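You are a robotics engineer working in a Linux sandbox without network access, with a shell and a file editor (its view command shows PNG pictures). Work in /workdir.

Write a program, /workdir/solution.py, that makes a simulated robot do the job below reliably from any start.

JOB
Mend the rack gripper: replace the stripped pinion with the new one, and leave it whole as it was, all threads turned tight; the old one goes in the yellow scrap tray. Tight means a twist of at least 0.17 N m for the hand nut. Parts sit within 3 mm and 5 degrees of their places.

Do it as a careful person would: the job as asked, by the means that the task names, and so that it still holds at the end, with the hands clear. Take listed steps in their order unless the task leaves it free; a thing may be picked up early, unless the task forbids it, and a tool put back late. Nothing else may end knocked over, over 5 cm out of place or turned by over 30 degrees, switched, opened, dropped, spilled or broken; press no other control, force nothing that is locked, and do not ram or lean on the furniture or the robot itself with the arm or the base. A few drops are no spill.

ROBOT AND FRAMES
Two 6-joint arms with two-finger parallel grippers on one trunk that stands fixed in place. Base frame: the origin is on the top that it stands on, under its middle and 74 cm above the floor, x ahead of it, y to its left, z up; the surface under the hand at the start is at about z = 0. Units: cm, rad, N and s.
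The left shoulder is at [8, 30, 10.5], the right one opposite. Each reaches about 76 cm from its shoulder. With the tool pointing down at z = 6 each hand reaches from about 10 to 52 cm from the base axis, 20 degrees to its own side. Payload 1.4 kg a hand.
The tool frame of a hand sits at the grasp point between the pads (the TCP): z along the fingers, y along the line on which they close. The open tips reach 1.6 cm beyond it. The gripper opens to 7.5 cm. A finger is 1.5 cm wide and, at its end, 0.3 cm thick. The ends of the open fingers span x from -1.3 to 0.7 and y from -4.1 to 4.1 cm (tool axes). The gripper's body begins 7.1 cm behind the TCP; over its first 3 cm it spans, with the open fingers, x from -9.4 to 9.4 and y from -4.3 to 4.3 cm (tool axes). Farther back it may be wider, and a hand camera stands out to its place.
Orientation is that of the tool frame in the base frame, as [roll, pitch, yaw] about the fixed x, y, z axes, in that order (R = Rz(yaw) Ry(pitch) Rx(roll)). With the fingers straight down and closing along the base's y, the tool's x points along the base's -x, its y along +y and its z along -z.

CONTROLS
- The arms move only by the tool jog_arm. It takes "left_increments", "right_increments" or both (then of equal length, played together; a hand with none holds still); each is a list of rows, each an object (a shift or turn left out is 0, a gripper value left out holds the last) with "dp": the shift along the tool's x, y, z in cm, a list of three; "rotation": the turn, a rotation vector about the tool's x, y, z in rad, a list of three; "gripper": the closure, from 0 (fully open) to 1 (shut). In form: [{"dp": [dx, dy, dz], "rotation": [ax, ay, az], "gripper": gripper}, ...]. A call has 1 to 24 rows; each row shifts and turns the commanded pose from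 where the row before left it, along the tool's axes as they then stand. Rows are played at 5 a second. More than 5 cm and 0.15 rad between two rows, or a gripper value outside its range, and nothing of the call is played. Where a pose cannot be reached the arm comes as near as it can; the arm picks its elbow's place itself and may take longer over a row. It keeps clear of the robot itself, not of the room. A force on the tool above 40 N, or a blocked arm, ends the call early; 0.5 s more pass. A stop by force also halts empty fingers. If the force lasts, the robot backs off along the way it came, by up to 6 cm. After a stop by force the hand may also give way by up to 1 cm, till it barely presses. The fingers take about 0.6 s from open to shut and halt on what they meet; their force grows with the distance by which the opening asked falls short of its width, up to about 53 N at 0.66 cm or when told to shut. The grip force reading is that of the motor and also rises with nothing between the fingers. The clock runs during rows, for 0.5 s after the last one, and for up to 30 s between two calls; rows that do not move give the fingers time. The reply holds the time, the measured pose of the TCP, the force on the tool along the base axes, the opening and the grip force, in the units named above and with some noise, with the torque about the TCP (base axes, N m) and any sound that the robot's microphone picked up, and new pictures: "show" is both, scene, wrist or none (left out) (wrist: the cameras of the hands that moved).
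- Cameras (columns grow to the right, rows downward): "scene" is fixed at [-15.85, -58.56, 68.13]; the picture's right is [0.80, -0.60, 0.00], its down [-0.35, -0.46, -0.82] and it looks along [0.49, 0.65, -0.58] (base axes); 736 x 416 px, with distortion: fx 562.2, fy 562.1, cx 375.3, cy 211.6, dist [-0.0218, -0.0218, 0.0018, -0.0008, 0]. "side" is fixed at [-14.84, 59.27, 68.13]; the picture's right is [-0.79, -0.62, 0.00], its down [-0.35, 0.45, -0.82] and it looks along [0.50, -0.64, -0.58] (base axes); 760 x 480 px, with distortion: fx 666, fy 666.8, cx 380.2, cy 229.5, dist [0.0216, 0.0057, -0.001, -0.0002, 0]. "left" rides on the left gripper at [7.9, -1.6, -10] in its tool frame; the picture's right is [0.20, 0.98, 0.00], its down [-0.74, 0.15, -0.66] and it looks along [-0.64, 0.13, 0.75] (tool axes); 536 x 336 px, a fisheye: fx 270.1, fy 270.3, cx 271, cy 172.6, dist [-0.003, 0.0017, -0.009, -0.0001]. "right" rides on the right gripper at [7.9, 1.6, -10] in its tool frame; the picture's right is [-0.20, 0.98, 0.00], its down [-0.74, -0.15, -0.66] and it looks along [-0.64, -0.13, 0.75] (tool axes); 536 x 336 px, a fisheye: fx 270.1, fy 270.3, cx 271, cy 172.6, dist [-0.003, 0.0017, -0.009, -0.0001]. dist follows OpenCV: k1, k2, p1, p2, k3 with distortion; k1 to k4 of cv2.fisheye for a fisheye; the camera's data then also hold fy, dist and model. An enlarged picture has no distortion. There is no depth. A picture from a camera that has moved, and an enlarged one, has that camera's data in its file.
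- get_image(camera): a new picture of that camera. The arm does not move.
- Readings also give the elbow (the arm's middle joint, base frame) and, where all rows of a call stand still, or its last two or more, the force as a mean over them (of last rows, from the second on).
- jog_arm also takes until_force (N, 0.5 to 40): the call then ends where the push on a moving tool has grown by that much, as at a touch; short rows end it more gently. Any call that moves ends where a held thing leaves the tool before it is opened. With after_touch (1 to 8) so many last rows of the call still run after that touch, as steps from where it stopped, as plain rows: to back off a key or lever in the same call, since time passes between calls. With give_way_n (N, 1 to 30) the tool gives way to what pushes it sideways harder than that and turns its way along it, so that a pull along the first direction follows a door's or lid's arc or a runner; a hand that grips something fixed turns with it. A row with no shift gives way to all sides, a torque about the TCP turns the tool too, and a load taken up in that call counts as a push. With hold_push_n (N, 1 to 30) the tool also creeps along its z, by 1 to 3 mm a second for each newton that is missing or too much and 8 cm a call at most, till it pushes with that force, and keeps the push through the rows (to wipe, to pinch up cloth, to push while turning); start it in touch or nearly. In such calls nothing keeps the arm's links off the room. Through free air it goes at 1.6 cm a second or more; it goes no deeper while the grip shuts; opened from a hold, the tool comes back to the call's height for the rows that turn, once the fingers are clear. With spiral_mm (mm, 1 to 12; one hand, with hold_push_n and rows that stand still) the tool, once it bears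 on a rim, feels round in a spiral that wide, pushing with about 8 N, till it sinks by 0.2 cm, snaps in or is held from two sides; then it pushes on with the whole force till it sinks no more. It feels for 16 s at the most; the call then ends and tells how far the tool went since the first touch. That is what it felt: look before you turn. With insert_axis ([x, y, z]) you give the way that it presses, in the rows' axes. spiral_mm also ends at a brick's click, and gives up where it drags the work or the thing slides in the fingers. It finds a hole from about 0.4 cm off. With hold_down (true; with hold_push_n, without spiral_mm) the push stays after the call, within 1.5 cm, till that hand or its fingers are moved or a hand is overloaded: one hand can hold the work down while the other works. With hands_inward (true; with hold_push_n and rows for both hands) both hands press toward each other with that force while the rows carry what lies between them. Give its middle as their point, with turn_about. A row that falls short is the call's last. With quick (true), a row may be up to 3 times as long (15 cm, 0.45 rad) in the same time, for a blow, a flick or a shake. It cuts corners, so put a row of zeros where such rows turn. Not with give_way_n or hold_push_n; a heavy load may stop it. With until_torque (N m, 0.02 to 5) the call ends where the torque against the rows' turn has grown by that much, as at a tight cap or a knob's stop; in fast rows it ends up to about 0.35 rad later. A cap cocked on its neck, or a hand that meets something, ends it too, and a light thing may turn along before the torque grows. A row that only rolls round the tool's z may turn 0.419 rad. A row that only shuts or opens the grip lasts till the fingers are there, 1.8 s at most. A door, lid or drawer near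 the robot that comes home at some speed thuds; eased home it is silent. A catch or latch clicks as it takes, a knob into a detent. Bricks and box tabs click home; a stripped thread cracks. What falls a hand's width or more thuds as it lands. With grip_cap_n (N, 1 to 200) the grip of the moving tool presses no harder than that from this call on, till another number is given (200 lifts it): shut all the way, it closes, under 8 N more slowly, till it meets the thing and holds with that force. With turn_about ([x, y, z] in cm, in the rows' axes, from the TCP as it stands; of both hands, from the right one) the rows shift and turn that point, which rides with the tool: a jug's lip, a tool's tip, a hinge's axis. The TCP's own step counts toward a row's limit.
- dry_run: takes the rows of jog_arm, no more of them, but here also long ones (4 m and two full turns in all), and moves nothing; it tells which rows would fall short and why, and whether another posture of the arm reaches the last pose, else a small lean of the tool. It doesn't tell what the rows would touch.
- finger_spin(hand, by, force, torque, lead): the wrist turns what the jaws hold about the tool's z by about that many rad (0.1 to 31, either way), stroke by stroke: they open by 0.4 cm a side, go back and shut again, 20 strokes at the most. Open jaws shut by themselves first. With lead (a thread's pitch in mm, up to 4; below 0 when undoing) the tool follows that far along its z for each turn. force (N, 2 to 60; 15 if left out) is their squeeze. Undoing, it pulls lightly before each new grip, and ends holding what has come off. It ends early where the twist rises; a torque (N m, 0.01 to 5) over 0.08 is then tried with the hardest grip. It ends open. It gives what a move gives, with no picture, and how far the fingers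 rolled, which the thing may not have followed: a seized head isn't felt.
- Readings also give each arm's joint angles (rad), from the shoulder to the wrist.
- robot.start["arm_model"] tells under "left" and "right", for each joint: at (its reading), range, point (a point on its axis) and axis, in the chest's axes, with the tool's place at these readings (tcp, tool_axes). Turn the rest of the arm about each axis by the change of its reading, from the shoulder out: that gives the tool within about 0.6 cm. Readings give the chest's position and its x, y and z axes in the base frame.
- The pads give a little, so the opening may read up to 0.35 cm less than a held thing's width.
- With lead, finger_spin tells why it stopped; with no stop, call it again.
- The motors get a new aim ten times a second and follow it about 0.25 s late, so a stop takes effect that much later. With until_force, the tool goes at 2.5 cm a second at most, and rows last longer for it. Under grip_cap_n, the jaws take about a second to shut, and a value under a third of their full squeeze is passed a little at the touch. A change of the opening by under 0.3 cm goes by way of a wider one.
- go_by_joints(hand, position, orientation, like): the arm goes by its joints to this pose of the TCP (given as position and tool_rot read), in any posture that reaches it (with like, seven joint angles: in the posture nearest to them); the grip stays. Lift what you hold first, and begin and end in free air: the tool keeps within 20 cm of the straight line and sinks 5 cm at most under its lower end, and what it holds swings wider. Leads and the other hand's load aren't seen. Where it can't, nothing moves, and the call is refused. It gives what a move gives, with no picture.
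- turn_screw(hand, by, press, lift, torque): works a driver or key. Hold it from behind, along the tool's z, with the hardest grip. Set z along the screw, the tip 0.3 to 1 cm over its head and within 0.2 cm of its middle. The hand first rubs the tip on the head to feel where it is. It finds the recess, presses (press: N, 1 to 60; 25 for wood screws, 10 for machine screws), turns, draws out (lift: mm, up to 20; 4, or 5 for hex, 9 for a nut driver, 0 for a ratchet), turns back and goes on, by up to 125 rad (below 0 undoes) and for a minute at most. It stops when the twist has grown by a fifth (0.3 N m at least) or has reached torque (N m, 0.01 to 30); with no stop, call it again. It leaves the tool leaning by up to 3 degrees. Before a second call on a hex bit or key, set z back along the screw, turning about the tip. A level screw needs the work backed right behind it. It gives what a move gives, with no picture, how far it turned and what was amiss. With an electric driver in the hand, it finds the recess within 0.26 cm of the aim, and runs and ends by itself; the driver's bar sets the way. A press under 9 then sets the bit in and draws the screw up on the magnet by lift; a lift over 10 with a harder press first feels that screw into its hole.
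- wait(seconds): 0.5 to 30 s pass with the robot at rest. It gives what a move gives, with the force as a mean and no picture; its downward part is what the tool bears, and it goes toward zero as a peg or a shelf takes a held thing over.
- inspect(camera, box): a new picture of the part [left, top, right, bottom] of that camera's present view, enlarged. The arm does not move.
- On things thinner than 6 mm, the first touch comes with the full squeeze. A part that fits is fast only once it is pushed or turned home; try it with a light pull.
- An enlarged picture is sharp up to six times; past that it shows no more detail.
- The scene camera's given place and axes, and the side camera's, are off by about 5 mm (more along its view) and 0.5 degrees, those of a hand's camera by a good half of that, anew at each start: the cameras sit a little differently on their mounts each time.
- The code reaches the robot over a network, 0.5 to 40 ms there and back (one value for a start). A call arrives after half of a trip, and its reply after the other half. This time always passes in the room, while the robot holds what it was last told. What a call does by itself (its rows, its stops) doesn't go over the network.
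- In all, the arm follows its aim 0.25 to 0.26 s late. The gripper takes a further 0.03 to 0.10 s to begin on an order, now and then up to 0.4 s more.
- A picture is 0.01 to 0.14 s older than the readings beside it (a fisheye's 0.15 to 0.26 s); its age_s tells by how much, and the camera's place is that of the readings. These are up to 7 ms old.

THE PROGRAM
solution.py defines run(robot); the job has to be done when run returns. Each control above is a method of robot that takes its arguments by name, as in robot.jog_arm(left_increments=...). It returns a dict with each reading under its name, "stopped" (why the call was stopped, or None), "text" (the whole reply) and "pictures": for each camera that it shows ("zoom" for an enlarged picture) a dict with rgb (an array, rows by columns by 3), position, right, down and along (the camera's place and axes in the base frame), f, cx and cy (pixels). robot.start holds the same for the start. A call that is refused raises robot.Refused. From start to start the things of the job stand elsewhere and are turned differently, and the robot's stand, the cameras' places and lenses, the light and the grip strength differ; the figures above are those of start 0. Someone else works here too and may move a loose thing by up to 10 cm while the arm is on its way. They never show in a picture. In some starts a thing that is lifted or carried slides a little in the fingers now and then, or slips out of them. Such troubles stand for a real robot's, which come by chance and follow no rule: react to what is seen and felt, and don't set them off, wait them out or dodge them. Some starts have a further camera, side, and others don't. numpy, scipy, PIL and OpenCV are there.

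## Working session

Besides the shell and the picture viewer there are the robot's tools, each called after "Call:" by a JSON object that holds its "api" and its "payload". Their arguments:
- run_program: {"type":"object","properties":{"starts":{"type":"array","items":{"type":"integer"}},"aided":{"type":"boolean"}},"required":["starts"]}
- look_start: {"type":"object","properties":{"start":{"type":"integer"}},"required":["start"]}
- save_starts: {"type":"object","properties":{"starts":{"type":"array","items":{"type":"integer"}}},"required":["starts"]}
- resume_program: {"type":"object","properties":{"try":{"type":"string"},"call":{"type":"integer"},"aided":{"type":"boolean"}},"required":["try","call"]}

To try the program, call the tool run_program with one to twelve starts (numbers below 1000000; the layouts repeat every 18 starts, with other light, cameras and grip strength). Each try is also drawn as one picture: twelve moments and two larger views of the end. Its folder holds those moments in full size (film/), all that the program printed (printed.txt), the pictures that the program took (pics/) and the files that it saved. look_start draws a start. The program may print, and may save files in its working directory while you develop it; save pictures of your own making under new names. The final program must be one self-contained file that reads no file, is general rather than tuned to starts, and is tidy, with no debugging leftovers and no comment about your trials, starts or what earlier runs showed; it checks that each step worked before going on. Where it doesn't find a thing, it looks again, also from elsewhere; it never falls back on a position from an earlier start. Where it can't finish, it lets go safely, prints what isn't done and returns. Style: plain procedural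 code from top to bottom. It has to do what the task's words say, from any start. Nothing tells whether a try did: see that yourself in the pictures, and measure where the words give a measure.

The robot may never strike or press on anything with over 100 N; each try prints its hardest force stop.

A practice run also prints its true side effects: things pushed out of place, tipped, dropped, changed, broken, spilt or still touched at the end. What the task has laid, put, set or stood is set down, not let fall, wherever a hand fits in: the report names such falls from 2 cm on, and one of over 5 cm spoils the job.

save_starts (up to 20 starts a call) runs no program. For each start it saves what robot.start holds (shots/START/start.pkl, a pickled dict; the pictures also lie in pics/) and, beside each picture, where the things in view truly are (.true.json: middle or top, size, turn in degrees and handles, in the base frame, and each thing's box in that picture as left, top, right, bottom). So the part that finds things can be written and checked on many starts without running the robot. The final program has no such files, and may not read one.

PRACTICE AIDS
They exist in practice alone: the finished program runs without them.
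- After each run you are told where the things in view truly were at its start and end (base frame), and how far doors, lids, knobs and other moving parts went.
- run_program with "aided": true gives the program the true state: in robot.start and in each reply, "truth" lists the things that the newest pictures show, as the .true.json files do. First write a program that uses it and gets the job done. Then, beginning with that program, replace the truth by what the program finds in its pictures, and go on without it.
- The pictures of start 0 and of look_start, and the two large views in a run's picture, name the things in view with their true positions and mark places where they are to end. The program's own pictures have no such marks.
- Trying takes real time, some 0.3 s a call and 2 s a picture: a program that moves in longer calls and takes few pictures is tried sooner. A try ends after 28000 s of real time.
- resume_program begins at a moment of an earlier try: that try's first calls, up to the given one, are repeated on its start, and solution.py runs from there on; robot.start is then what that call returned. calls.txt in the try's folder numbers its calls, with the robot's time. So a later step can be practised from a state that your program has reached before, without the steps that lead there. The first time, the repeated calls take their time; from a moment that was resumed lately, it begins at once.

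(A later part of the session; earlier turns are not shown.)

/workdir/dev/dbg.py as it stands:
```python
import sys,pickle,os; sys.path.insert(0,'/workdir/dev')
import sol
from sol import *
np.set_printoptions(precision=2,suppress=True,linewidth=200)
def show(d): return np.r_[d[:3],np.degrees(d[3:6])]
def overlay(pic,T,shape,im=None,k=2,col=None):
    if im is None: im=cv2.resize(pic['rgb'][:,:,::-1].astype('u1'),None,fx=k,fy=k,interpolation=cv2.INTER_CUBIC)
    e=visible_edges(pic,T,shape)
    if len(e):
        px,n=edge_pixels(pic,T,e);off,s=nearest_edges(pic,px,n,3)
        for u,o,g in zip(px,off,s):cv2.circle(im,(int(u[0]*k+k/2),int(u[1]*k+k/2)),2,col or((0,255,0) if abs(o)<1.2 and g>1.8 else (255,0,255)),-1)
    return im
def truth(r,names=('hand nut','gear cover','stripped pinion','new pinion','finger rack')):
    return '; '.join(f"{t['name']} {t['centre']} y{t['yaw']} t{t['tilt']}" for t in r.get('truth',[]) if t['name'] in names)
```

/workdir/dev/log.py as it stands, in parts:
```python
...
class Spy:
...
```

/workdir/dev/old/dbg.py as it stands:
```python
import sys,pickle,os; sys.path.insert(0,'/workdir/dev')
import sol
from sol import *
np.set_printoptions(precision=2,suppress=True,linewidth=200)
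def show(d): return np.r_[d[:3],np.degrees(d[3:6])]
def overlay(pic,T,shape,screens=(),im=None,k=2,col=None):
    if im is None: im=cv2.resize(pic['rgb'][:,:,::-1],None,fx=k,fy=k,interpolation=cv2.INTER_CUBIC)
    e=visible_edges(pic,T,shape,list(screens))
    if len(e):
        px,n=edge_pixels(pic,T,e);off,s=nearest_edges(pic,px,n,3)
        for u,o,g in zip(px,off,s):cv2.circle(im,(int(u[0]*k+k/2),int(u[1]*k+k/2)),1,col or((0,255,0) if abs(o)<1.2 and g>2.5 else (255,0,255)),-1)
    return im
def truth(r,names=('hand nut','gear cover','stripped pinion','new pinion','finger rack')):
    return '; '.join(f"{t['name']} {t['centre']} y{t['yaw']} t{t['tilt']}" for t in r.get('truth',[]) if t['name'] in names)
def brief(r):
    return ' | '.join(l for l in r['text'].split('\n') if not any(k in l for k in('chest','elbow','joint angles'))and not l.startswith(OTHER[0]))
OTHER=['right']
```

View /workdir/runs/052_start165/film.png

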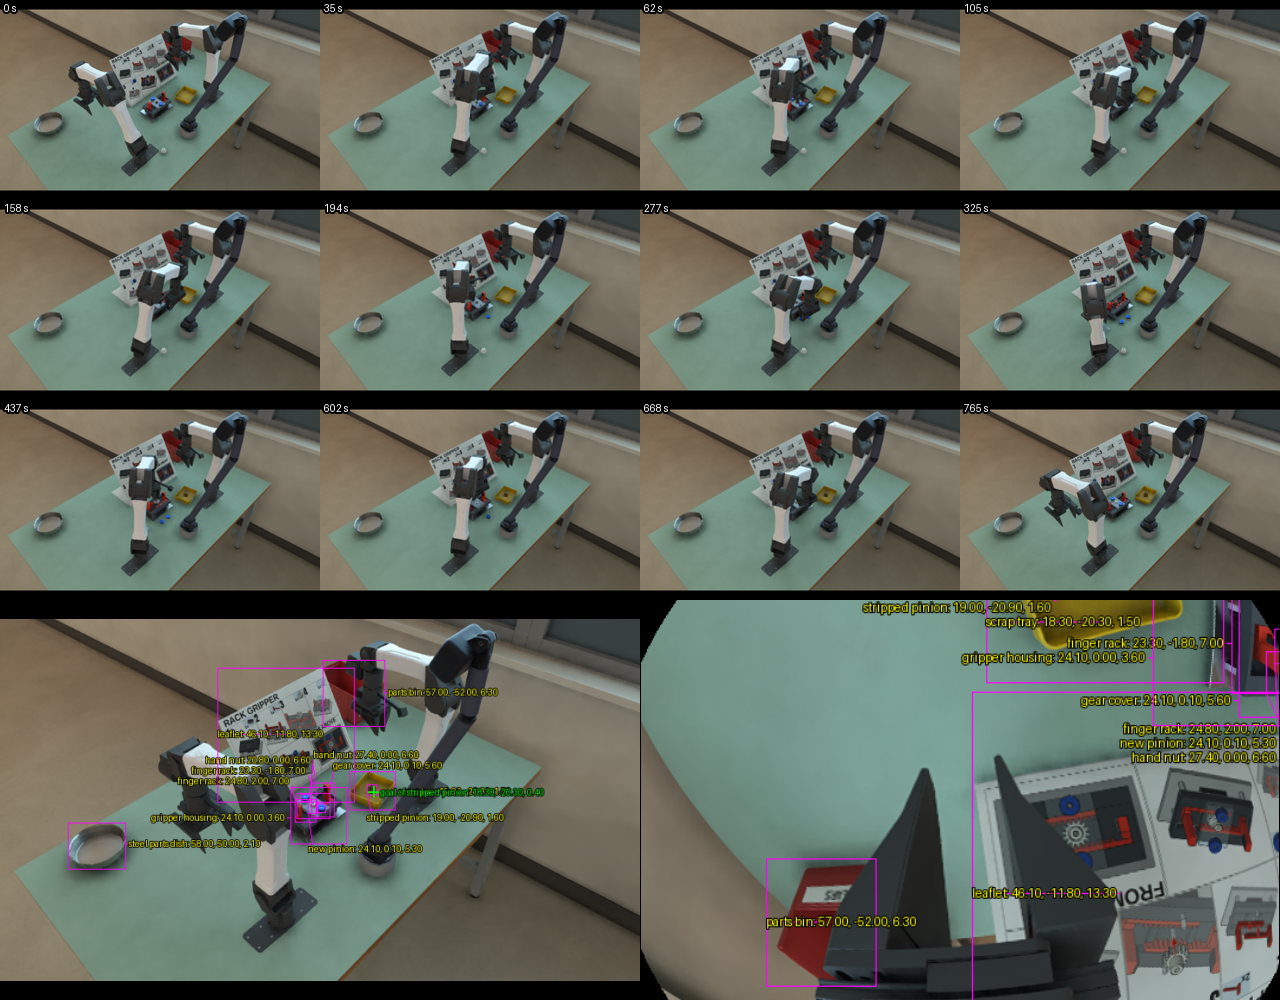

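```bash
cd /workdir; cat dev/drive_any.py; cat runs/047_start142/printed.txt | head; wc -l runs/047_start142/calls.txt; head -3 runs/047_start142/calls.txt | cut -c1-200; sed -n 1,60p dev/log.py; ls runs/047_start142/pics | awk -F_ '{print $1"_"$2}' | sed 's/\..*//' | uniq | tr '\n' ' ' | cut -c1-1500
```

```text
import sys; sys.path.insert(0,'/workdir/dev')
from log import *
STATE.update(longest=1500)
CASES={172:('041_start5',91,'off',0),290:('041_start17',176,'off',1),497:('041_start7',279,'scrap',3)}
def run(robot):
    t=robot.start['clock'];run_,call,what,k=CASES[min(CASES,key=lambda c:abs(c-t))]
    try:
        robot,room=restore(robot,run_,call);STATE['room']=room
        for arm in room['arms'].values():start_afresh(arm)
        part=room['parts'][k]
        if part['lost']:sol.attempt(robot,room,sol.free_hands)
        print(what,sol.attempt(robot,room,{'off':sol.take_off,'scrap':sol.scrap}[what],part),STATE['calls'])
    except Exception:traceback.print_exc(file=sys.stdout)
Trouble: the near nut slipped out of the fingers
Trouble: the fingers have no proper hold of the near nut
Trouble: the near nut does not get tight
Trouble: the near nut does not get tight
Trouble: the near nut does not get tight
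Trouble: the near nut does not get tight
Trouble: the near nut does not get tight
Trouble: the near nut does not get tight
Trouble: the near nut does not get tight
Trouble: the near nut does not get tight
712 runs/047_start142/calls.txt
1 0.1 s get_image
2 0.2 s get_image
3 0.8 s inspect
"""Development logging wrapped round sol's functions."""
from dbg import *
import time,traceback
LOG=open('log.txt','w');T0=time.time();STATE={'n':0,'calls':0,'clock':0,'truth':[]}
def say(*a):
    print('%3d %5.0f'%(STATE['calls'],STATE['clock']),*a,file=LOG,flush=True)
class Spy:
    def __init__(s,robot,first=0):s.robot=robot;s.start=robot.start;s.Refused=robot.Refused;STATE['calls']=first
    def __getattr__(s,name):
        def f(**k):
            assert STATE['calls']<STATE.get('most',850) and time.time()-T0<STATE.get('longest',4500),'capped'
            r=getattr(s.robot,name)(**k);STATE['calls']+=1
            STATE['clock']=r.get('clock',STATE['clock']);STATE['reply']=r if 'left_force' in r else STATE.get('reply')
            if r.get('truth'):
                STATE['truth']=r['truth'];now=tr('finger rack')
                if now.count(';') and now!=STATE.get('racks'):say('RACKS',now);STATE['racks']=now
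                for n in('leaflet','scrap tray','parts bin','housing','dish'):
                    now=tr(n)
                    if now and now!=STATE.get(n):say('THING',n,now);STATE[n]=now
            if r.get('stopped'):say('STOPPED',r['stopped'])
            for l in r['text'].split('\n'):
                if 'sound' in l or 'hear' in l or 'short' in l:say('TEXT',l[:60],l[l.find('('):][:90])
            return r
        return f
def tr(name=None):
    return '; '.join(f"{t['centre']} y{t['yaw']:.0f} t{t['tilt']}" for t in STATE['truth'] if name in t['name'] and 'centre' in t)
def P(T):return '-' if T is None else f'{T[:3,3]} y{np.degrees(heading(T)):.1f} t{np.degrees(lean(T)):.1f}'
def key(part):return {'blue':'hand nut','tinted':'gear cover','brown':'stripped','white':'new pinion'}[part['colour']]
def wrapf(name,after=None,before=None):
    f=getattr(sol,name)
    def g(*a,**k):
        b=before(*a,**k) if before else None
        r=f(*a,**k)
        if after:after(r,b,*a,**k)
        return r
    setattr(sol,name,g)
def fs(r,b,picture,guesses,shape,*a,**k):
    STATE['q']=r[1];n=STATE['calls']
    cv2.imwrite('f%03d.jpg'%n,overlay(picture,r[0],shape,k=1),[1,88]);STATE['pic']=picture
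    pickle.dump((dict(picture,tones=None,field=None,rgb=picture['rgb'].round().astype('u1')),guesses,r,STATE['truth']),open('f%03d.pkl'%n,'wb'));pickle.dump((shape,a,k),open('s%03d.pkl'%n,'wb'))
def force(arm):
    r=STATE['reply'];h=arm['hand'];return f"F{r[h+'_force']} Mz{r[h+'_moment'][2]} o{r[h+'_opening']} g{r[h+'_grasp_force']}"
def err(arm):return show(difference(true_pose(arm),meant_pose(arm)))
wrapf('find_shape',fs)
wrapf('best_fit',lambda r,b,room,picture,guesses,part,span:(fs(r,b,picture,guesses[:1],part['shape']),say('      best_fit q%.2f'%r[1],P(r[0]))))
wrapf('credibility',lambda r,b,*a:STATE.update(cq=r));STATE['cq']=1
wrapf('take_bearings',lambda r,b,robot,room,arm,*a:say('  bearings q%.2f'%STATE['q'],show(difference(true_pose(arm),b)),'err',err(arm)),lambda robot,room,arm,*a:true_pose(arm))
wrapf('calibrate_camera',lambda r,b,robot,room,arm:say('mount q%.2f'%STATE['q'],show(difference(arm['mount'],b))),lambda robot,room,arm:arm['mount'])
wrapf('calibrate_arm',lambda r,b,robot,room,arm,f:say('calibrated',arm['hand'],'q%.2f'%STATE['q'],P(room['housing']),tr('housing'),arm['offsets']*1000))
wrapf('find_housing',lambda r,b,robot,room:say('housing q%.2f'%STATE['q'],P(room['housing'])))
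wrapf('find_tray',lambda r,b,robot,room:say('tray',P(room['tray']),tr('tray')))
wrapf('sight_part',lambda r,b,robot,room,c,part,span:say('  sight',c,part['name'],r,'q%.2f c%.2f'%(STATE['q'],STATE['cq']),P(part['pose']),'true',tr(key(part))))
wrapf('search_for',lambda r,b,robot,room,c,part,eye,place:say('  search',c,part['name'],place,r,'q%.2f'%STATE['q'],P(part['pose']),part['seated'],'true',tr(key(part)),'%.0fs'%(time.time()-b)),lambda *a:time.time())
wrapf('note_pose',lambda r,b,room,part,T,*a:say('    noted',r,P(T),'off place',show(difference(T,room['housing']@part['place']))[:3]) if at_housing(room,T[:3,3]) else None)
wrapf('lies_in_tray',lambda r,b,*a:say('  in tray',r))
wrapf('pick_up',None,lambda robot,room,arm,part,need,square:say('pick_up',arm['hand'],part['name'],need,square))
wrapf('check_hold',lambda r,b,robot,room,arm:say('  hold',r,'q%.2f'%STATE['q'],show(difference(arm['hold'],b)),P(true_pose(arm)@arm['hold']),'true',tr(key(arm['held']))),lambda robot,room,arm:arm['hold'])
wrapf('fit_shape',lambda r,b,*a,**k:STATE.setdefault('qs',[]).append(round(r[1],2)))
wrapf('measure_racks',lambda r,b,room,p:say('racks',np.array(room['racks']),np.array(STATE['qs'][-2:]),tr('finger rack')))
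wrapf('free_spot',lambda r,b,robot,room,part,arms:say('spot',part['name'],P(r)))
000_left 000_right 000_scene 000_side 001_scene 002_side 003_zoom 004_scene 005_side 006_scene 007_side 008_zoom 010_zoom 012_zoom 015_zoom 018_zoom 021_zoom 024_zoom 026_zoom 027_right 029_scene 030_side 034_zoom 070_scene 071_side 072_zoom 073_scene 074_side 078_zoom 080_zoom 082_zoom 088_zoom 101_zoom 103_zoom 106_zoom 111_zoom 123_zoom 124_scene 125_side 127_zoom 129_zoom 132_zoom 165_zoom 176_zoom 177_scene 178_side 182_zoom 184_zoom 186_zoom 192_zoom 203_zoom 204_scene 205_side 208_zoom 210_zoom 212_zoom 218_right 220_zoom 230_zoom 231_right 235_zoom 238_zoom 240_zoom 246_zoom 248_zoom 249_zoom 251_zoom 252_zoom 259_zoom 260_zoom 268_zoom 270_zoom 275_zoom 278_zoom 279_zoom 281_zoom 282_zoom 289_zoom 290_zoom 294_zoom 297_zoom 302_zoom 303_zoom 305_zoom 306_zoom 308_zoom 309_zoom 344_zoom 345_zoom 347_zoom 349_zoom 355_zoom 357_zoom 358_zoom 360_zoom 361_zoom 372_zoom 374_zoom 376_zoom 419_zoom 461_zoom 463_zoom 505_zoom 506_zoom 508_zoom 509_zoom 550_zoom 551_zoom 553_zoom 554_zoom 595_zoom 596_zoom 598_zoom 599_zoom 601_zoom 602_zoom 643_zoom 644_zoom 646_zoom 647_zoom 650_zoom 651_zoom 691_zoom 692_zoom 694_zoom 695_zoom 736_zoom 737_zoom 739_zoom 740_zoom 
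```

```bash
cd /workdir; sed -n 66,190p dev/p8_handling.py; grep -n "def grasp_for" -B45 -A25 dev/p8_handling.py | head -90; awk '{print}' runs/047_start142/calls.txt | cut -c1-90 | sed -n 1,140p | awk 'NR%1==0' | grep -v "jog_arm" | head -70
```

```text
def hover_over(robot, room, arm, part, choose):
    """Bring the open fingers exactly over a part; choose gives the grasp. Returns it, or None if the part is gone.

    Each pose on the way counts as refused till the hand has got there and has seen the part.
    """
    open_clear(robot, room, arm, part["gape"])
    approach_housing(robot, room, arm, choose())
    grasp = choose()
    for attempt in range(7):
        if grasp is None:
            return None
        before, rough = part["pose"], attempt == 0 and not part["seated"]
        by_base = polar(arm, before[:3, 3])[0] < 15
        clearance = max(1.6 if part["colour"] == "tinted" else 0.7, (5.5 if by_base else 2.2) * rough)
        hover = grasp @ frame([0, 0, carry(inverse(grasp), part_points(part))[:, 2].min() - TIP - clearance])
        arm["refused"].append(hover)
        arrive(robot, room, arm, hover)
        if held_up(arm) > 1.1:
            raise Trouble(f"the hand met something over the {part['name']}")
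        if at_housing(room, part["pose"][:3, 3]):
            take_bearings(robot, room, arm)
        if not part["seated"] and not sight_part(robot, room, arm["hand"], part, 2.5 if rough else 0.5):
            part["lost"] = True
            return None
        arm["refused"].pop()
        move = part["pose"] @ inverse(before)
        if part["colour"] != "tinted":
            axis = np.cross(before[:3, 2], part["pose"][:3, 2])
            move = frame(part["pose"][:3, 3], turn(axis)) @ frame(-before[:3, 3])
        miss = difference(move @ hover, true_pose(arm))
        alike = before[:3, 2] @ part["pose"][:3, 2] > 0.99
        slack = attempt * (0.03 if part["seated"] else 0.05)
        settled = length(miss[:2]) < 0.1 + slack and abs(miss[2]) < 0.3 + 1.3 * slack
        if alike and settled and abs(miss[5]) < 0.025 + 0.005 * attempt and not rough:
            return move @ grasp
        grasp = move @ grasp if attempt and alike and length(miss[:3]) < 1 else choose()
    arm["refused"].append(hover)
    raise Trouble(f"the hand does not settle over the {part['name']}")


def pick_up(robot, room, arm, part, need, square):
    """Grip a part and lift it clear, unless it is not found where it was or cannot be reached after all."""
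    make_ready(robot, room, arm)
    grasp = hover_over(robot, room, arm, part, lambda: grasp_for(robot, room, arm, part, part["pose"], need, square))
    if grasp is None:
        return
    glide(robot, arm, grasp)
    if held_up(arm) > 0.55:
        for other in room["parts"]:
            other["lost"] |= other is part or not other["seated"] and length(other["pose"][:2, 3] - grasp[:2, 3]) < 7
        raise Trouble(f"the fingers met something on their way down to the {part['name']}")
    part["squeezed"] = part["width"] - 0.7
    set_opening(robot, arm, part["squeezed"])
    if not -0.25 < arm["opening"] - part["width"] < (0.45 if square or at_housing(room, grasp[:3, 3]) else 1.2):
        part["lost"] = True
        raise Trouble(f"the fingers have no proper hold of the {part['name']}")
    hold = inverse(true_pose(arm)) @ part["pose"]
    aside = carry(hold, [0, 0, (part["grip"] + part["height"]) / 2])[1]
    arm.update(held=part, hold=frame([0, -aside, 0]) @ hold)
    part["seated"] = False
    lowest = part_points(part)[:, 2].min()
    shift_up(robot, arm, max(STUD_TOP + 0.7 - lowest, 0.8) if at_housing(room, part["pose"][:3, 3]) else 0.8)


def held_square(arm):
    return np.pi - lean(arm["hold"]) < 0.15 and abs(arm["hold"][0, 3]) < 0.8


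def stance(arm):
    """The frame under the held part, in the tool's, that is level when the hand holds it as upright as it can."""
    hold = arm["hold"]
    axis = np.cross([0, 0, -1], hold[:3, 2])
    R = turn(-max(np.pi - lean(hold) - MOST_LEAN, 0) * axis / (length(axis) + 1e-9)) @ hold[:3, :3]
    points = carry(hold, arm["held"]["outline"]) @ R
    lowest = min(points[:, 2].min(), (hand_points(arm["opening"]) @ R)[:, 2].min())
    return frame(R @ [*points[:, :2].mean(0), lowest], R)


def let_go(robot, arm):
    part = arm["held"]
    shift_up(robot, arm, np.clip(held_up(arm) - 0.05, 0, 1))
    if not part["seated"]:
        part["pose"] = true_pose(arm) @ arm["hold"]
    arm["held"] = None
    set_opening(robot, arm, part["gape"] + max(arm["opening"] - part["width"] - 0.45, 0))
    shift_up(robot, arm, max(part_points(part)[:, 2].max() + 0.8 + TIP - meant_pose(arm)[2, 3], 0), 0.8)


def placing_for(robot, room, arm, goal, yaws=YAWS, need=0.4):
    below = inverse(stance(arm))
    tool = best_pose(robot, room, arm, [(0, goal @ upright([0, 0, 0], yaw) @ below) for yaw in yaws], arm["held"], need)
    if tool is None:
        raise Trouble(f"the {arm['hand']} hand cannot bring the {arm['held']['name']} to its place")
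    return tool


def touch_down(robot, arm, depth):
    """Go down in steps till the hand no longer follows; tells whether that happened within this depth."""
    for _ in range(int(depth / 0.5)):
        before = held_up(arm)
        shift_up(robot, arm, -0.5, 0.3)
        if held_up(arm) > max(before + 0.23, 0.35):
            return True
    return False


def set_down(robot, room, arm, goal):
    """Lower the held part till it stands at goal, let it go and see how it lies."""
    part = arm["held"]
    travel(robot, room, arm, raised(placing_for(robot, room, arm, goal), 2.6))
    check_hold(robot, room, arm)
    tool = raised(placing_for(robot, room, arm, goal), 2.6)
    if length(difference(tool, meant_pose(arm))[3:]) > 0.1:
        travel(robot, room, arm, tool)
    shift_up(robot, arm, -0.6, 0.3)
    if not touch_down(robot, arm, 6) or (true_pose(arm) @ stance(arm))[2, 3] > goal[2, 3] + 3.2:
        room["bare"] &= length(GRID - goal[:2, 3]) > part["radius"]
        raise Trouble(f"the {part['name']} does not come to stand where it should")
    let_go(robot, arm)
    if lean(part["pose"]) < 0.6:
        part["pose"] = upright([*part["pose"][:2, 3], part_points(part)[:, 2].min()], heading(part["pose"]))
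    part["lost"] = not sight_part(robot, room, arm["hand"], part, 0.8)


def take(robot, room, part, wanted, anyhow=False):
1-# ---------------------------------------------------------------- handling parts
2-
3:def grasp_for(robot, room, arm, part, pose, need=0.4, square=True):
4-    """The best tool pose for taking a part at this pose; None if the arm has none.
5-
6-    A grasp that need not be square may lean against the part's axis; on the cover it may also be off the middle, and
7-    aslant across its width.
8-    """
9-    cover, depth = part["colour"] == "tinted", (part["height"] - part["grip"]) / 2
10-    yaws = (0, np.pi) if cover else YAWS + np.arctan2(pose[2, 1], pose[2, 0] + 1e-6)
11-    fingers, bottom = hand_points(part["gape"]), carry(pose, part["outline"])[:, 2].min()
12-    pitches = [0] if square else np.arange(-20, 20) * np.pi / 20
13-    slants = product((0, -1.3, 1.3, -2.6, 2.6), (0, -0.2, 0.2, -0.38, 0.38)) if cover and not square else [(0, 0)]
14-    choices = []
15-    for yaw, pitch, (along, roll) in product(yaws, pitches, slants):
16-        T = pose @ downward([0, 0, part["grip"] + depth], yaw) @ frame([along, 0, 0], turn([0, pitch, 0]))
17-        T = T @ frame(rotation=turn([roll, 0, 0])) @ frame([0, 0, depth - TIP + abs(roll) * part["width"] / 2])
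18-        sunk = max(bottom + 0.1 - carry(T, fingers)[:, 2].min(), 0)
19-        if np.pi - lean(T) < MOST_LEAN and sunk < depth + 0.1:
20-            cost = 6 * (abs(pitch) + abs(roll)) + 0.4 * abs(along) + 4 * sunk + 2 * abs(T[2, 1])
21-            choices.append((cost, raised(T, sunk)))
22-    return best_pose(robot, room, arm, choices, part, need)
23-
24-
25-def can_serve(robot, room, arms, part, pose, need):
26-    """Tells whether each arm can take the part at this pose, turned as the first would bring it if it holds it now."""
27-    with suppress(Trouble):
28-        if arms[0]["held"] is part:
1 0.1 s get_image
2 0.2 s get_image
3 0.8 s inspect
4 2.4 s get_image
5 2.4 s get_image
6 2.5 s get_image
7 2.6 s get_image
8 2.9 s inspect
10 5.3 s inspect
12 7.5 s inspect
14 12.3 s inspect
16 17.9 s inspect
18 25.1 s inspect
20 31.4 s inspect
22 34.4 s inspect
23 36.5 s get_image
24 36.6 s get_image
25 36.6 s get_image
28 42.9 s inspect
54 124.8 s get_image
55 124.9 s get_image
56 125.0 s inspect
57 125.2 s get_image
58 125.2 s get_image
61 131.9 s inspect
63 134.9 s inspect
65 137.9 s inspect
70 147.3 s inspect
81 160.0 s inspect
83 165.1 s inspect
85 167.5 s inspect
90 173.7 s inspect
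101 185.6 s inspect
102 185.7 s get_image
103 185.8 s get_image
105 191.3 s inspect
107 195.1 s inspect
109 198.7 s inspect
136 288.1 s inspect
```

```bash
cd /workdir; cat > dev/drive_cap.py <<'E'
import sys; sys.path.insert(0,'/workdir/dev')
from log import *
STATE.update(longest=840,most=560)
def run(robot):
    try:sol.run(Spy(robot))
    except Exception:traceback.print_exc(file=sys.stdout)
E
sed -n 60,100p dev/log.py | cut -c1-260; cp dev/drive_cap.py solution.py
```

```text
wrapf('free_spot',lambda r,b,robot,room,part,arms:say('spot',part['name'],P(r)))
wrapf('glide',lambda r,b,robot,arm,T,*a:say('    glide',arm['hand'],P(T),'err',err(arm),force(arm)))
wrapf('travel',lambda r,b,robot,room,arm,T:say('    travel',arm['hand'],P(T),'err',err(arm)))
wrapf('arrive',lambda r,b,robot,room,arm,T:say('    arrive',arm['hand'],P(T),'err',err(arm)))
wrapf('stroke',lambda r,b,robot,arm,*a,**k:say('    stroke err',err(arm),force(arm),tr('hand nut')))
wrapf('press_home',lambda r,b,*a:say('  press_home',r,tr('pinion'),tr('cover'),tr('rack')))
wrapf('tighten',lambda r,b,*a:say('  tighten',r))
wrapf('clear_of_body',lambda r,b,robot,room,arm,T:say('      dry',r,P(T),'r %.1f roll %.2f'%(polar(arm,T[:3,3])[0],wrap(heading(T)-polar(arm,T[:3,3])[1]))))
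wrapf('spot_tray',lambda r,b,p:(say('  tray spot %.1f'%r[0],P(r[1])),pickle.dump(p,open('t%03d.pkl'%STATE['calls'],'wb'))))
_attempt=sol.attempt
def attempt(robot,room,step,*a):
    STATE['room']=room;STATE['step']=step.__name__+' '+(a[0]['name'] if a else '')
    r=_attempt(robot,room,step,*a);keep(room,STATE['step']);return r
sol.attempt=attempt
def shout(*a):
    STATE.get('quiet') and a[0]=='Trouble:' or print(*a)
    if a[0]=='Trouble:':say('!!!!!',a[1],'| nuts',tr('hand nut'),'| cover',tr('gear cover'),'| old',tr('stripped'),'| new',tr('new pinion'));keep(STATE['room'],'trouble')
    else:say('END',*a,'| nuts',tr('hand nut'),'| cover',tr('gear cover'),'| old',tr('stripped'),'| new',tr('new pinion'),'| racks',tr('finger rack'),'| H',tr('housing'))
sol.print=shout
def keep(room,name):
    pickle.dump(room,open('room%d.pkl'%STATE['calls'],'wb'));say('=====',name,'real %.0f'%(time.time()-T0))
def restore(robot,run,call):
    room=pickle.load(open(f'/workdir/runs/{run}/room{call}.pkl','rb'))
    for arm in room['arms'].values():note_reply(arm,robot.start) if 'left_position' in robot.start else None
    return Spy(robot,call),room
```

Call:
{"api": "run_program", "payload": {"starts": [142]}}

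```text
start 142: the program ran to its end; ended at 598 s after 305 calls; force stops 0; side effects: grp nut0 is still touched; picture: runs/053_start142/film.png
truly, at the start (base frame, cm): finger rack middle [29.7, -3.2, 7.0], turned -90.0 degrees; finger rack middle [28.3, -6.8, 7.0], turned 90.0 degrees; new pinion middle [36.8, 10.1, 1.2], turned -26.0 degrees; gear cover middle [29.0, -5.0, 5.6], turned -90.0 degrees; hand nut middle [25.7, -5.0, 6.6], turned -90.0 degrees; hand nut middle [32.3, -5.0, 6.6], turned -90.0 degrees; stripped pinion middle [29.0, -5.0, 5.3], turned -90.0 degrees; yellow scrap tray top [38.4, -30.8, 0.4], turned -77.0 degrees; scrap tray middle [38.4, -30.8, 1.5], turned -77.0 degrees; gripper housing middle [29.0, -5.0, 3.6], turned -90.0 degrees; steel parts dish middle [63.0, 45.0, 2.1], turned -90.0 degrees; leaflet middle [56.7, 1.5, 13.3], turned -74.0 degrees; parts bin middle [62.0, -57.0, 6.3], turned -94.0 degrees
truly, at the end (base frame, cm): finger rack middle [29.8, -3.2, 7.0], turned -90.0 degrees; finger rack middle [28.4, -6.9, 7.0], turned 90.0 degrees; new pinion middle [29.0, -5.0, 5.3], turned 41.0 degrees; gear cover middle [29.0, -4.9, 5.6], turned -90.0 degrees; hand nut middle [25.8, -5.0, 7.2], turned 71.0 degrees; hand nut middle [32.4, -5.0, 6.6], turned 118.0 degrees; stripped pinion middle [38.5, -31.1, 1.6], turned -90.0 degrees; yellow scrap tray top [38.4, -30.8, 0.4], turned -77.0 degrees; gripper housing middle [29.1, -5.0, 3.6], turned -90.0 degrees; scrap tray middle [38.4, -30.8, 1.5], turned -77.0 degrees; leaflet middle [56.7, 1.5, 13.3], turned -74.0 degrees; steel parts dish middle [63.0, 45.0, 2.1], turned -90.0 degrees
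Traceback (most recent call last):
  File "solution.py", line 5, in run
    try:sol.run(Spy(robot))
        ~~~~~~~^^^^^^^^^^^^
  File "/workdir/dev/sol.py", line 1917, in run
    while steps and attempt(robot, room, *steps[0][1:]):
                    ~~~~~~~^^^^^^^^^^^^^^^^^^^^^^^^^^^^
  File "/workdir/dev/log.py", line 72, in attempt
    r=_attempt(robot,room,step,*a);keep(room,STATE['step']);return r
  File "/workdir/dev/sol.py", line 1901, in attempt
    step(robot, room, *arguments)
    ~~~~^^^^^^^^^^^^^^^^^^^^^^^^^
  File "/workdir/dev/sol.py", line 1852, in fit_nut
    screw_on(robot, arm, nut)
    ~~~~~~~~^^^^^^^^^^^^^^^^^
  File "/workdir/dev/sol.py", line 1737, in screw_on
    turn_back(robot, arm, nut, last)
    ~~~~~~~~~^^^^^^^^^^^^^^^^^^^^^^^
  File "/workdir/dev/sol.py", line 1660, in turn_back
    stroke(robot, arm, nut_grasp(nut), yaw, nut["gape"], 0.7)
    ~~~~~~^^^^^^^^^^^^^^^^^^^^^^^^^^^^^^^^^^^^^^^^^^^^^^^^^^^
  File "/workdir/dev/log.py", line 33, in g
    r=f(*a,**k)
  File "/workdir/dev/sol.py", line 1655, in stroke
    return play(robot, arm, [leaning_joints(arm, pose) for pose in poses], opening, **options)
  File "/workdir/dev/sol.py", line 629, in play
    reply = robot.jog_arm(**{arm["hand"] + "_increments": rows[first:first + 24]}, quick=True, **options)
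  File "/workdir/dev/log.py", line 11, in f
    assert STATE['calls']<STATE.get('most',850) and time.time()-T0<STATE.get('longest',4500),'capped'
           ^^^^^^^^^^^^^^^^^^^^^^^^^^^^^^^^^^^^^^^^^^^^^^^^^^^^^^^^^^^^^^^^^^^^^^^^^^^^^^^^^
AssertionError: capped
```

```bash
cd /workdir; cp dev/old/v31/sol.py solution.py; cmp solution.py runs/052_start148/solution.py && echo restored; d=$(ls -d runs/*_start142 | tail -1); echo $d; cat $d/printed.txt; tail -70 $d/log.txt | cut -c1-220
```

```text
restored
runs/053_start142
Traceback (most recent call last):
  File "solution.py", line 5, in run
    try:sol.run(Spy(robot))
        ~~~~~~~^^^^^^^^^^^^
  File "/workdir/dev/sol.py", line 1917, in run
    while steps and attempt(robot, room, *steps[0][1:]):
                    ~~~~~~~^^^^^^^^^^^^^^^^^^^^^^^^^^^^
  File "/workdir/dev/log.py", line 72, in attempt
    r=_attempt(robot,room,step,*a);keep(room,STATE['step']);return r
  File "/workdir/dev/sol.py", line 1901, in attempt
    step(robot, room, *arguments)
    ~~~~^^^^^^^^^^^^^^^^^^^^^^^^^
  File "/workdir/dev/sol.py", line 1852, in fit_nut
    screw_on(robot, arm, nut)
    ~~~~~~~~^^^^^^^^^^^^^^^^^
  File "/workdir/dev/sol.py", line 1737, in screw_on
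    turn_back(robot, arm, nut, last)
    ~~~~~~~~~^^^^^^^^^^^^^^^^^^^^^^^
  File "/workdir/dev/sol.py", line 1660, in turn_back
    stroke(robot, arm, nut_grasp(nut), yaw, nut["gape"], 0.7)
    ~~~~~~^^^^^^^^^^^^^^^^^^^^^^^^^^^^^^^^^^^^^^^^^^^^^^^^^^^
  File "/workdir/dev/log.py", line 33, in g
    r=f(*a,**k)
  File "/workdir/dev/sol.py", line 1655, in stroke
    return play(robot, arm, [leaning_joints(arm, pose) for pose in poses], opening, **options)
  File "/workdir/dev/sol.py", line 629, in play
    reply = robot.jog_arm(**{arm["hand"] + "_increments": rows[first:first + 24]}, quick=True, **options)
  File "/workdir/dev/log.py", line 11, in f
    assert STATE['calls']<STATE.get('most',850) and time.time()-T0<STATE.get('longest',4500),'capped'
           ^^^^^^^^^^^^^^^^^^^^^^^^^^^^^^^^^^^^^^^^^^^^^^^^^^^^^^^^^^^^^^^^^^^^^^^^^^^^^^^^^
AssertionError: capped
238   430     glide right [19.87 -7.23  1.87] y127.6 t180.0 err [ 0.04 -0.07  0.07  0.22 -0.15  0.  ] F[-0.8, 0.0, 0.6] Mz-0.01 o3.59 g0.0
240   432     glide right [19.87 -7.23  2.67] y127.6 t180.0 err [ 0.02 -0.22 -0.18 -0.58  0.    0.01] F[-0.4, 0.3, -1.6] Mz-0.01 o2.35 g51.9
241   436     travel right [32.31 -5.31 12.8 ] y127.5 t179.8 err [-0.04 -0.11  0.01 -0.02 -0.38  0.09]
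242   436   bearings q0.61 [-0.16  0.22  0.11 -0.96 -0.16  0.59] err [-0.04 -0.11  0.02 -0.01 -0.38  0.09]
243   441     arrive right [32.31 -5.31  9.59] y127.5 t179.8 err [ 0.04 -0.02  0.07  0.3  -0.   -0.28]
244   441   bearings q0.64 [ 0.05 -0.09 -0.04 -0.04 -0.01  0.08] err [ 0.04 -0.02  0.07  0.3  -0.   -0.28]
245   441   hold True q0.85 [-0.01 -0.02  0.01  0.12  0.49 -0.  ] [32.36 -5.32  7.73] y-1.3 t0.4 true 
246   444     arrive right [32.31 -5.35  9.6 ] y127.5 t179.4 err [-0.02 -0.05  0.12  0.18 -0.06  0.02]
247   444   bearings q0.63 [ 0.01  0.02 -0.02 -0.03  0.08 -0.05] err [-0.02 -0.05  0.12  0.18 -0.06  0.02]
248   444   hold True q0.84 [-0.   -0.   -0.    0.03 -0.03 -0.  ] [32.25 -5.26  7.79] y-1.1 t0.2 true 
249   447     glide right [32.31 -5.35  8.55] y127.5 t179.5 err [ 0.06  0.08  0.4   0.44 -0.3  -0.04] F[-0.2, 2.4, 3.9] Mz0.05 o2.35 g51.6
249   447   press_home False   
250   449     glide right [32.31 -5.35  9.8 ] y127.5 t179.5 err [-0.13 -0.15 -0.01 -0.23  0.34 -0.02] F[-0.9, -0.7, -0.7] Mz0.03 o2.35 g52.0
251   451     arrive right [32.2  -5.34  9.6 ] y127.5 t179.5 err [-0.05  0.04 -0.06 -0.06 -0.04  0.38]
252   451   bearings q0.62 [-0.    0.01 -0.    0.02 -0.02 -0.05] err [-0.05  0.04 -0.06 -0.07 -0.04  0.38]
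253   451   hold True q0.84 [-0.01  0.    0.01 -0.12 -0.06  0.  ] [32.09 -5.18  7.63] y-0.7 t0.1 true 
254   455     arrive right [32.2  -5.35  9.6 ] y127.5 t179.5 err [ 0.01  0.06  0.16  0.11  0.2  -0.19]
255   455   bearings q0.62 [-0.01 -0.01  0.04  0.06 -0.12  0.12] err [ 0.01  0.06  0.16  0.11  0.2  -0.19]
256   455   hold True q0.85 [ 0.01 -0.   -0.01  0.13  0.04 -0.  ] [32.14 -5.19  7.91] y-1.1 t0.2 true 
257   459     glide right [32.2  -5.34  8.54] y127.5 t179.5 err [ 0.03  0.07  0.09  0.58 -0.11 -0.09] F[-0.3, 0.8, 1.2] Mz-0.02 o2.35 g51.4
258   460     glide right [32.2  -5.34  8.14] y127.5 t179.5 err [ 0.03  0.08  0.33  0.58 -0.11  0.02] F[-1.2, 0.7, 4.7] Mz-0.01 o2.35 g51.5
258   460   press_home True   
259   464     stroke err [-0.03  0.08 -0.05 -0.08 -0.26  0.58] F[-0.9, 0.9, -0.9] Mz0.07 o2.35 g51.1 
260   468     stroke err [ 0.13 -0.19 -0.36 -0.6  -0.22 -0.24] F[-0.8, -0.3, -0.4] Mz-0.03 o3.54 g0.0 
261   474     stroke err [-0.11  0.27 -0.43  0.06  0.12  0.58] F[1.6, 3.2, 0.5] Mz0.04 o2.38 g43.9 
262   478     stroke err [ 0.2  -0.    0.09 -0.07 -0.28 -0.14] F[0.5, 1.2, 1.3] Mz0.01 o3.59 g0.1 
263   483     stroke err [-0.13  0.38 -0.16  0.35  0.13  0.69] F[1.1, 2.8, 0.7] Mz0.03 o2.24 g47.6 
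264   488     stroke err [ 0.01 -0.07  0.03 -0.14 -0.13  0.03] F[0.4, 0.6, 0.9] Mz-0.05 o3.54 g0.1 
265   493     stroke err [-0.1   0.16 -0.14 -0.09  0.27  0.87] F[-0.1, 1.9, 1.3] Mz0.01 o2.32 g50.5 
266   498     stroke err [-0.02  0.08  0.   -0.23 -0.05  0.03] F[1.7, 0.9, 1.4] Mz0.02 o3.51 g0.0 
267   503     stroke err [-0.1   0.13 -0.13 -0.23 -0.12  0.81] F[-0.9, 0.9, 0.8] Mz0.03 o2.38 g45.8 
268   507     stroke err [ 0.04  0.02  0.07 -0.09 -0.15  0.14] F[-0.7, -0.1, 0.2] Mz0.0 o3.59 g0.2 
269   512     stroke err [-0.13  0.2  -0.07  0.03 -0.23  0.86] F[0.7, 0.5, 1.5] Mz0.04 o2.32 g50.8 
270   516     stroke err [-0.07  0.04 -0.1  -0.3   0.1   0.15] F[0.6, 0.6, 1.3] Mz-0.05 o3.51 g0.1 
271   520     stroke err [-0.1   0.1  -0.29 -0.17  0.14  0.93] F[0.9, 1.4, -0.1] Mz0.05 o2.21 g50.8 
272   524     stroke err [ 0.04  0.06  0.23  0.15 -0.17  0.03] F[0.5, 1.2, 0.6] Mz-0.06 o3.51 g0.1 
273   530     stroke err [-0.09  0.19  0.02  0.19 -0.21  0.28] F[1.0, 1.3, 1.9] Mz0.05 o2.35 g42.1 
274   534     stroke err [-0.02  0.14  0.04  0.18 -0.07 -0.04] F[1.4, 1.4, 1.0] Mz0.03 o3.54 g0.0 
275   539     stroke err [-0.08  0.14 -0.15 -0.2  -0.29  0.58] F[0.7, 0.8, 1.0] Mz0.04 o2.38 g43.9 
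276   544     stroke err [ 0.07 -0.15 -0.05 -0.16 -0.2  -0.48] F[0.4, 1.2, 0.2] Mz-0.07 o3.59 g0.0 
277   546 STOPPED stopped in row 5 (right hand): the torque grew by the amount asked; the commanded pose is now the measured one
277   546     stroke err [0. 0. 0. 0. 0. 0.] F[0.5, 3.4, 2.9] Mz-0.12 o2.24 g50.9 
278   547     stroke err [-0.05 -0.15 -0.11 -0.47 -0.1   2.69] F[-1.5, -1.3, 0.4] Mz0.16 o2.24 g50.5 
279   548     stroke err [-0.1  -0.17 -0.12 -0.44  0.16  2.98] F[-2.2, -2.0, 0.2] Mz0.15 o2.24 g50.6 
280   549     stroke err [-0.08 -0.17 -0.1  -0.45 -0.05  3.32] F[0.4, -0.3, 0.5] Mz0.34 o2.24 g51.2 
281   550   tighten True
283   553     glide right [32.2  -5.36 10.23] y92.4 t179.7 err [-0.15 -0.21 -0.29 -0.38  0.16  1.63] F[-0.9, 0.3, -1.0] Mz-0.02 o3.54 g0.1
285   553   bearings q0.56 [ 0.13 -0.08 -0.16  0.22  0.85 -0.23] err [-0.15 -0.21 -0.29 -0.35  0.15  1.63]
286   553     noted True [32.24 -5.27  5.86] y-1.1 t1.3 off place [-0.02 -0.03 -0.09]
286   553   sight right far nut True q0.85 c1.00 [32.26 -5.24  5.95] y-1.1 t0.0 true 
286   553 ===== fit_nut far nut real 782
286   553 pick_up right near nut 0.4 True
287   565     arrive right [19.63 -2.05  5.28] y101.6 t180.0 err [ 0.1   0.15  0.23  0.63 -0.17  0.05]
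288   565   sight right near nut True q0.87 c1.00 [19.88 -2.13  0.01] y-52.7 t0.0 true 
289   568     arrive right [19.88 -2.13  3.61] y101.6 t180.0 err [ 0.    0.02 -0.02 -0.1   0.21  0.24]
290   568   sight right near nut True q0.93 c1.00 [19.88 -2.12  0.03] y-52.7 t0.0 true 
291   569     glide right [19.88 -2.12  1.88] y101.6 t180.0 err [ 0.12  0.01  0.07 -0.05 -0.25  0.18] F[-0.1, -0.6, 0.4] Mz0.0 o3.54 g0.2
293   572     glide right [19.88 -2.12  2.68] y101.6 t180.0 err [ 0.05 -0.24 -0.26 -0.74 -0.07  0.08] F[-0.8, 0.3, -0.1] Mz-0.02 o2.38 g43.8
294   575     travel right [25.66 -5.15 12.8 ] y102.0 t179.7 err [-0.1  -0.15 -0.11 -0.3  -0.1  -0.23]
295   575   bearings q0.61 [-0.21 -0.09 -0.01  0.92 -0.64  0.05] err [-0.1  -0.15 -0.11 -0.29 -0.1  -0.23]
296   580     arrive right [25.66 -5.15  9.61] y102.0 t179.7 err [0.   0.18 0.21 0.32 0.02 0.  ]
298   580   bearings q0.62 [ 0.04 -0.   -0.04  0.33  0.08  0.08] err [0.01 0.18 0.21 0.32 0.02 0.  ]
299   580   hold True q0.85 [-0.01 -0.01 -0.03 -0.34  1.3  -0.01] [25.71 -4.9   7.91] y-52.4 t0.7 true 
300   588     arrive right [25.65 -5.21  9.58] y102.0 t178.7 err [-0.04 -0.03 -0.19 -0.06  0.2   0.08]
301   588   bearings q0.63 [-0.02  0.    0.02 -0.31 -0.08  0.05] err [-0.04 -0.03 -0.19 -0.06  0.2   0.08]
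302   588   hold True q0.85 [-0.01 -0.    0.01 -0.05 -0.13  0.  ] [25.6  -5.14  7.52] y-52.4 t0.3 true 
303   592     glide right [25.65 -5.21  8.54] y102.0 t178.8 err [-0.02 -0.02  0.08 -0.1   0.3   0.18] F[0.1, 0.7, 1.3] Mz0.0 o2.38 g43.9
304   593     glide right [25.65 -5.21  8.14] y102.0 t178.8 err [-0.06 -0.07  0.28 -0.    0.38  0.13] F[-0.1, 1.9, 4.5] Mz0.0 o2.38 g43.5
304   593   press_home True   
305   598     stroke err [-0.21 -0.03 -0.03  0.1   0.13  0.51] F[0.8, 0.9, 1.4] Mz0.05 o2.38 g43.8 
```

```bash
cd /workdir; cmp solution.py runs/052_start165/solution.py && echo "identical to the tested program"; grep -nE "open\(|pickle|imwrite|truth|sys\.|import " solution.py; grep -n "print(" solution.py
```

```text
identical to the tested program
6:from contextlib import suppress
7:from itertools import chain, islice, product
9:import cv2
10:import numpy as np
11:from scipy.ndimage import gaussian_filter1d, maximum_filter1d
12:from scipy.optimize import least_squares
13:from scipy.spatial import ConvexHull
14:from scipy.spatial.transform import Rotation
452:def footprint(cells, T, half):
489:            kernel = footprint(cells, T, outer) & ~footprint(cells, T, np.subtract(inner, 1e-6))
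689:    return footprint(place[:2], room["housing"], (5.6 + margin, 8.6 + margin))
708:        heights = np.maximum(heights, top * footprint(GRID, H @ frame([*middle, 0]), half))
733:    plates = sum(footprint(GRID, frame(arm["pivots"][0]), (3.7, 10.1)) for arm in room["arms"].values())
1904:            print("Trouble:", trouble)
1923:    print("Not done: " + ", ".join(step[0] for step in steps) if steps else "Done.")
```

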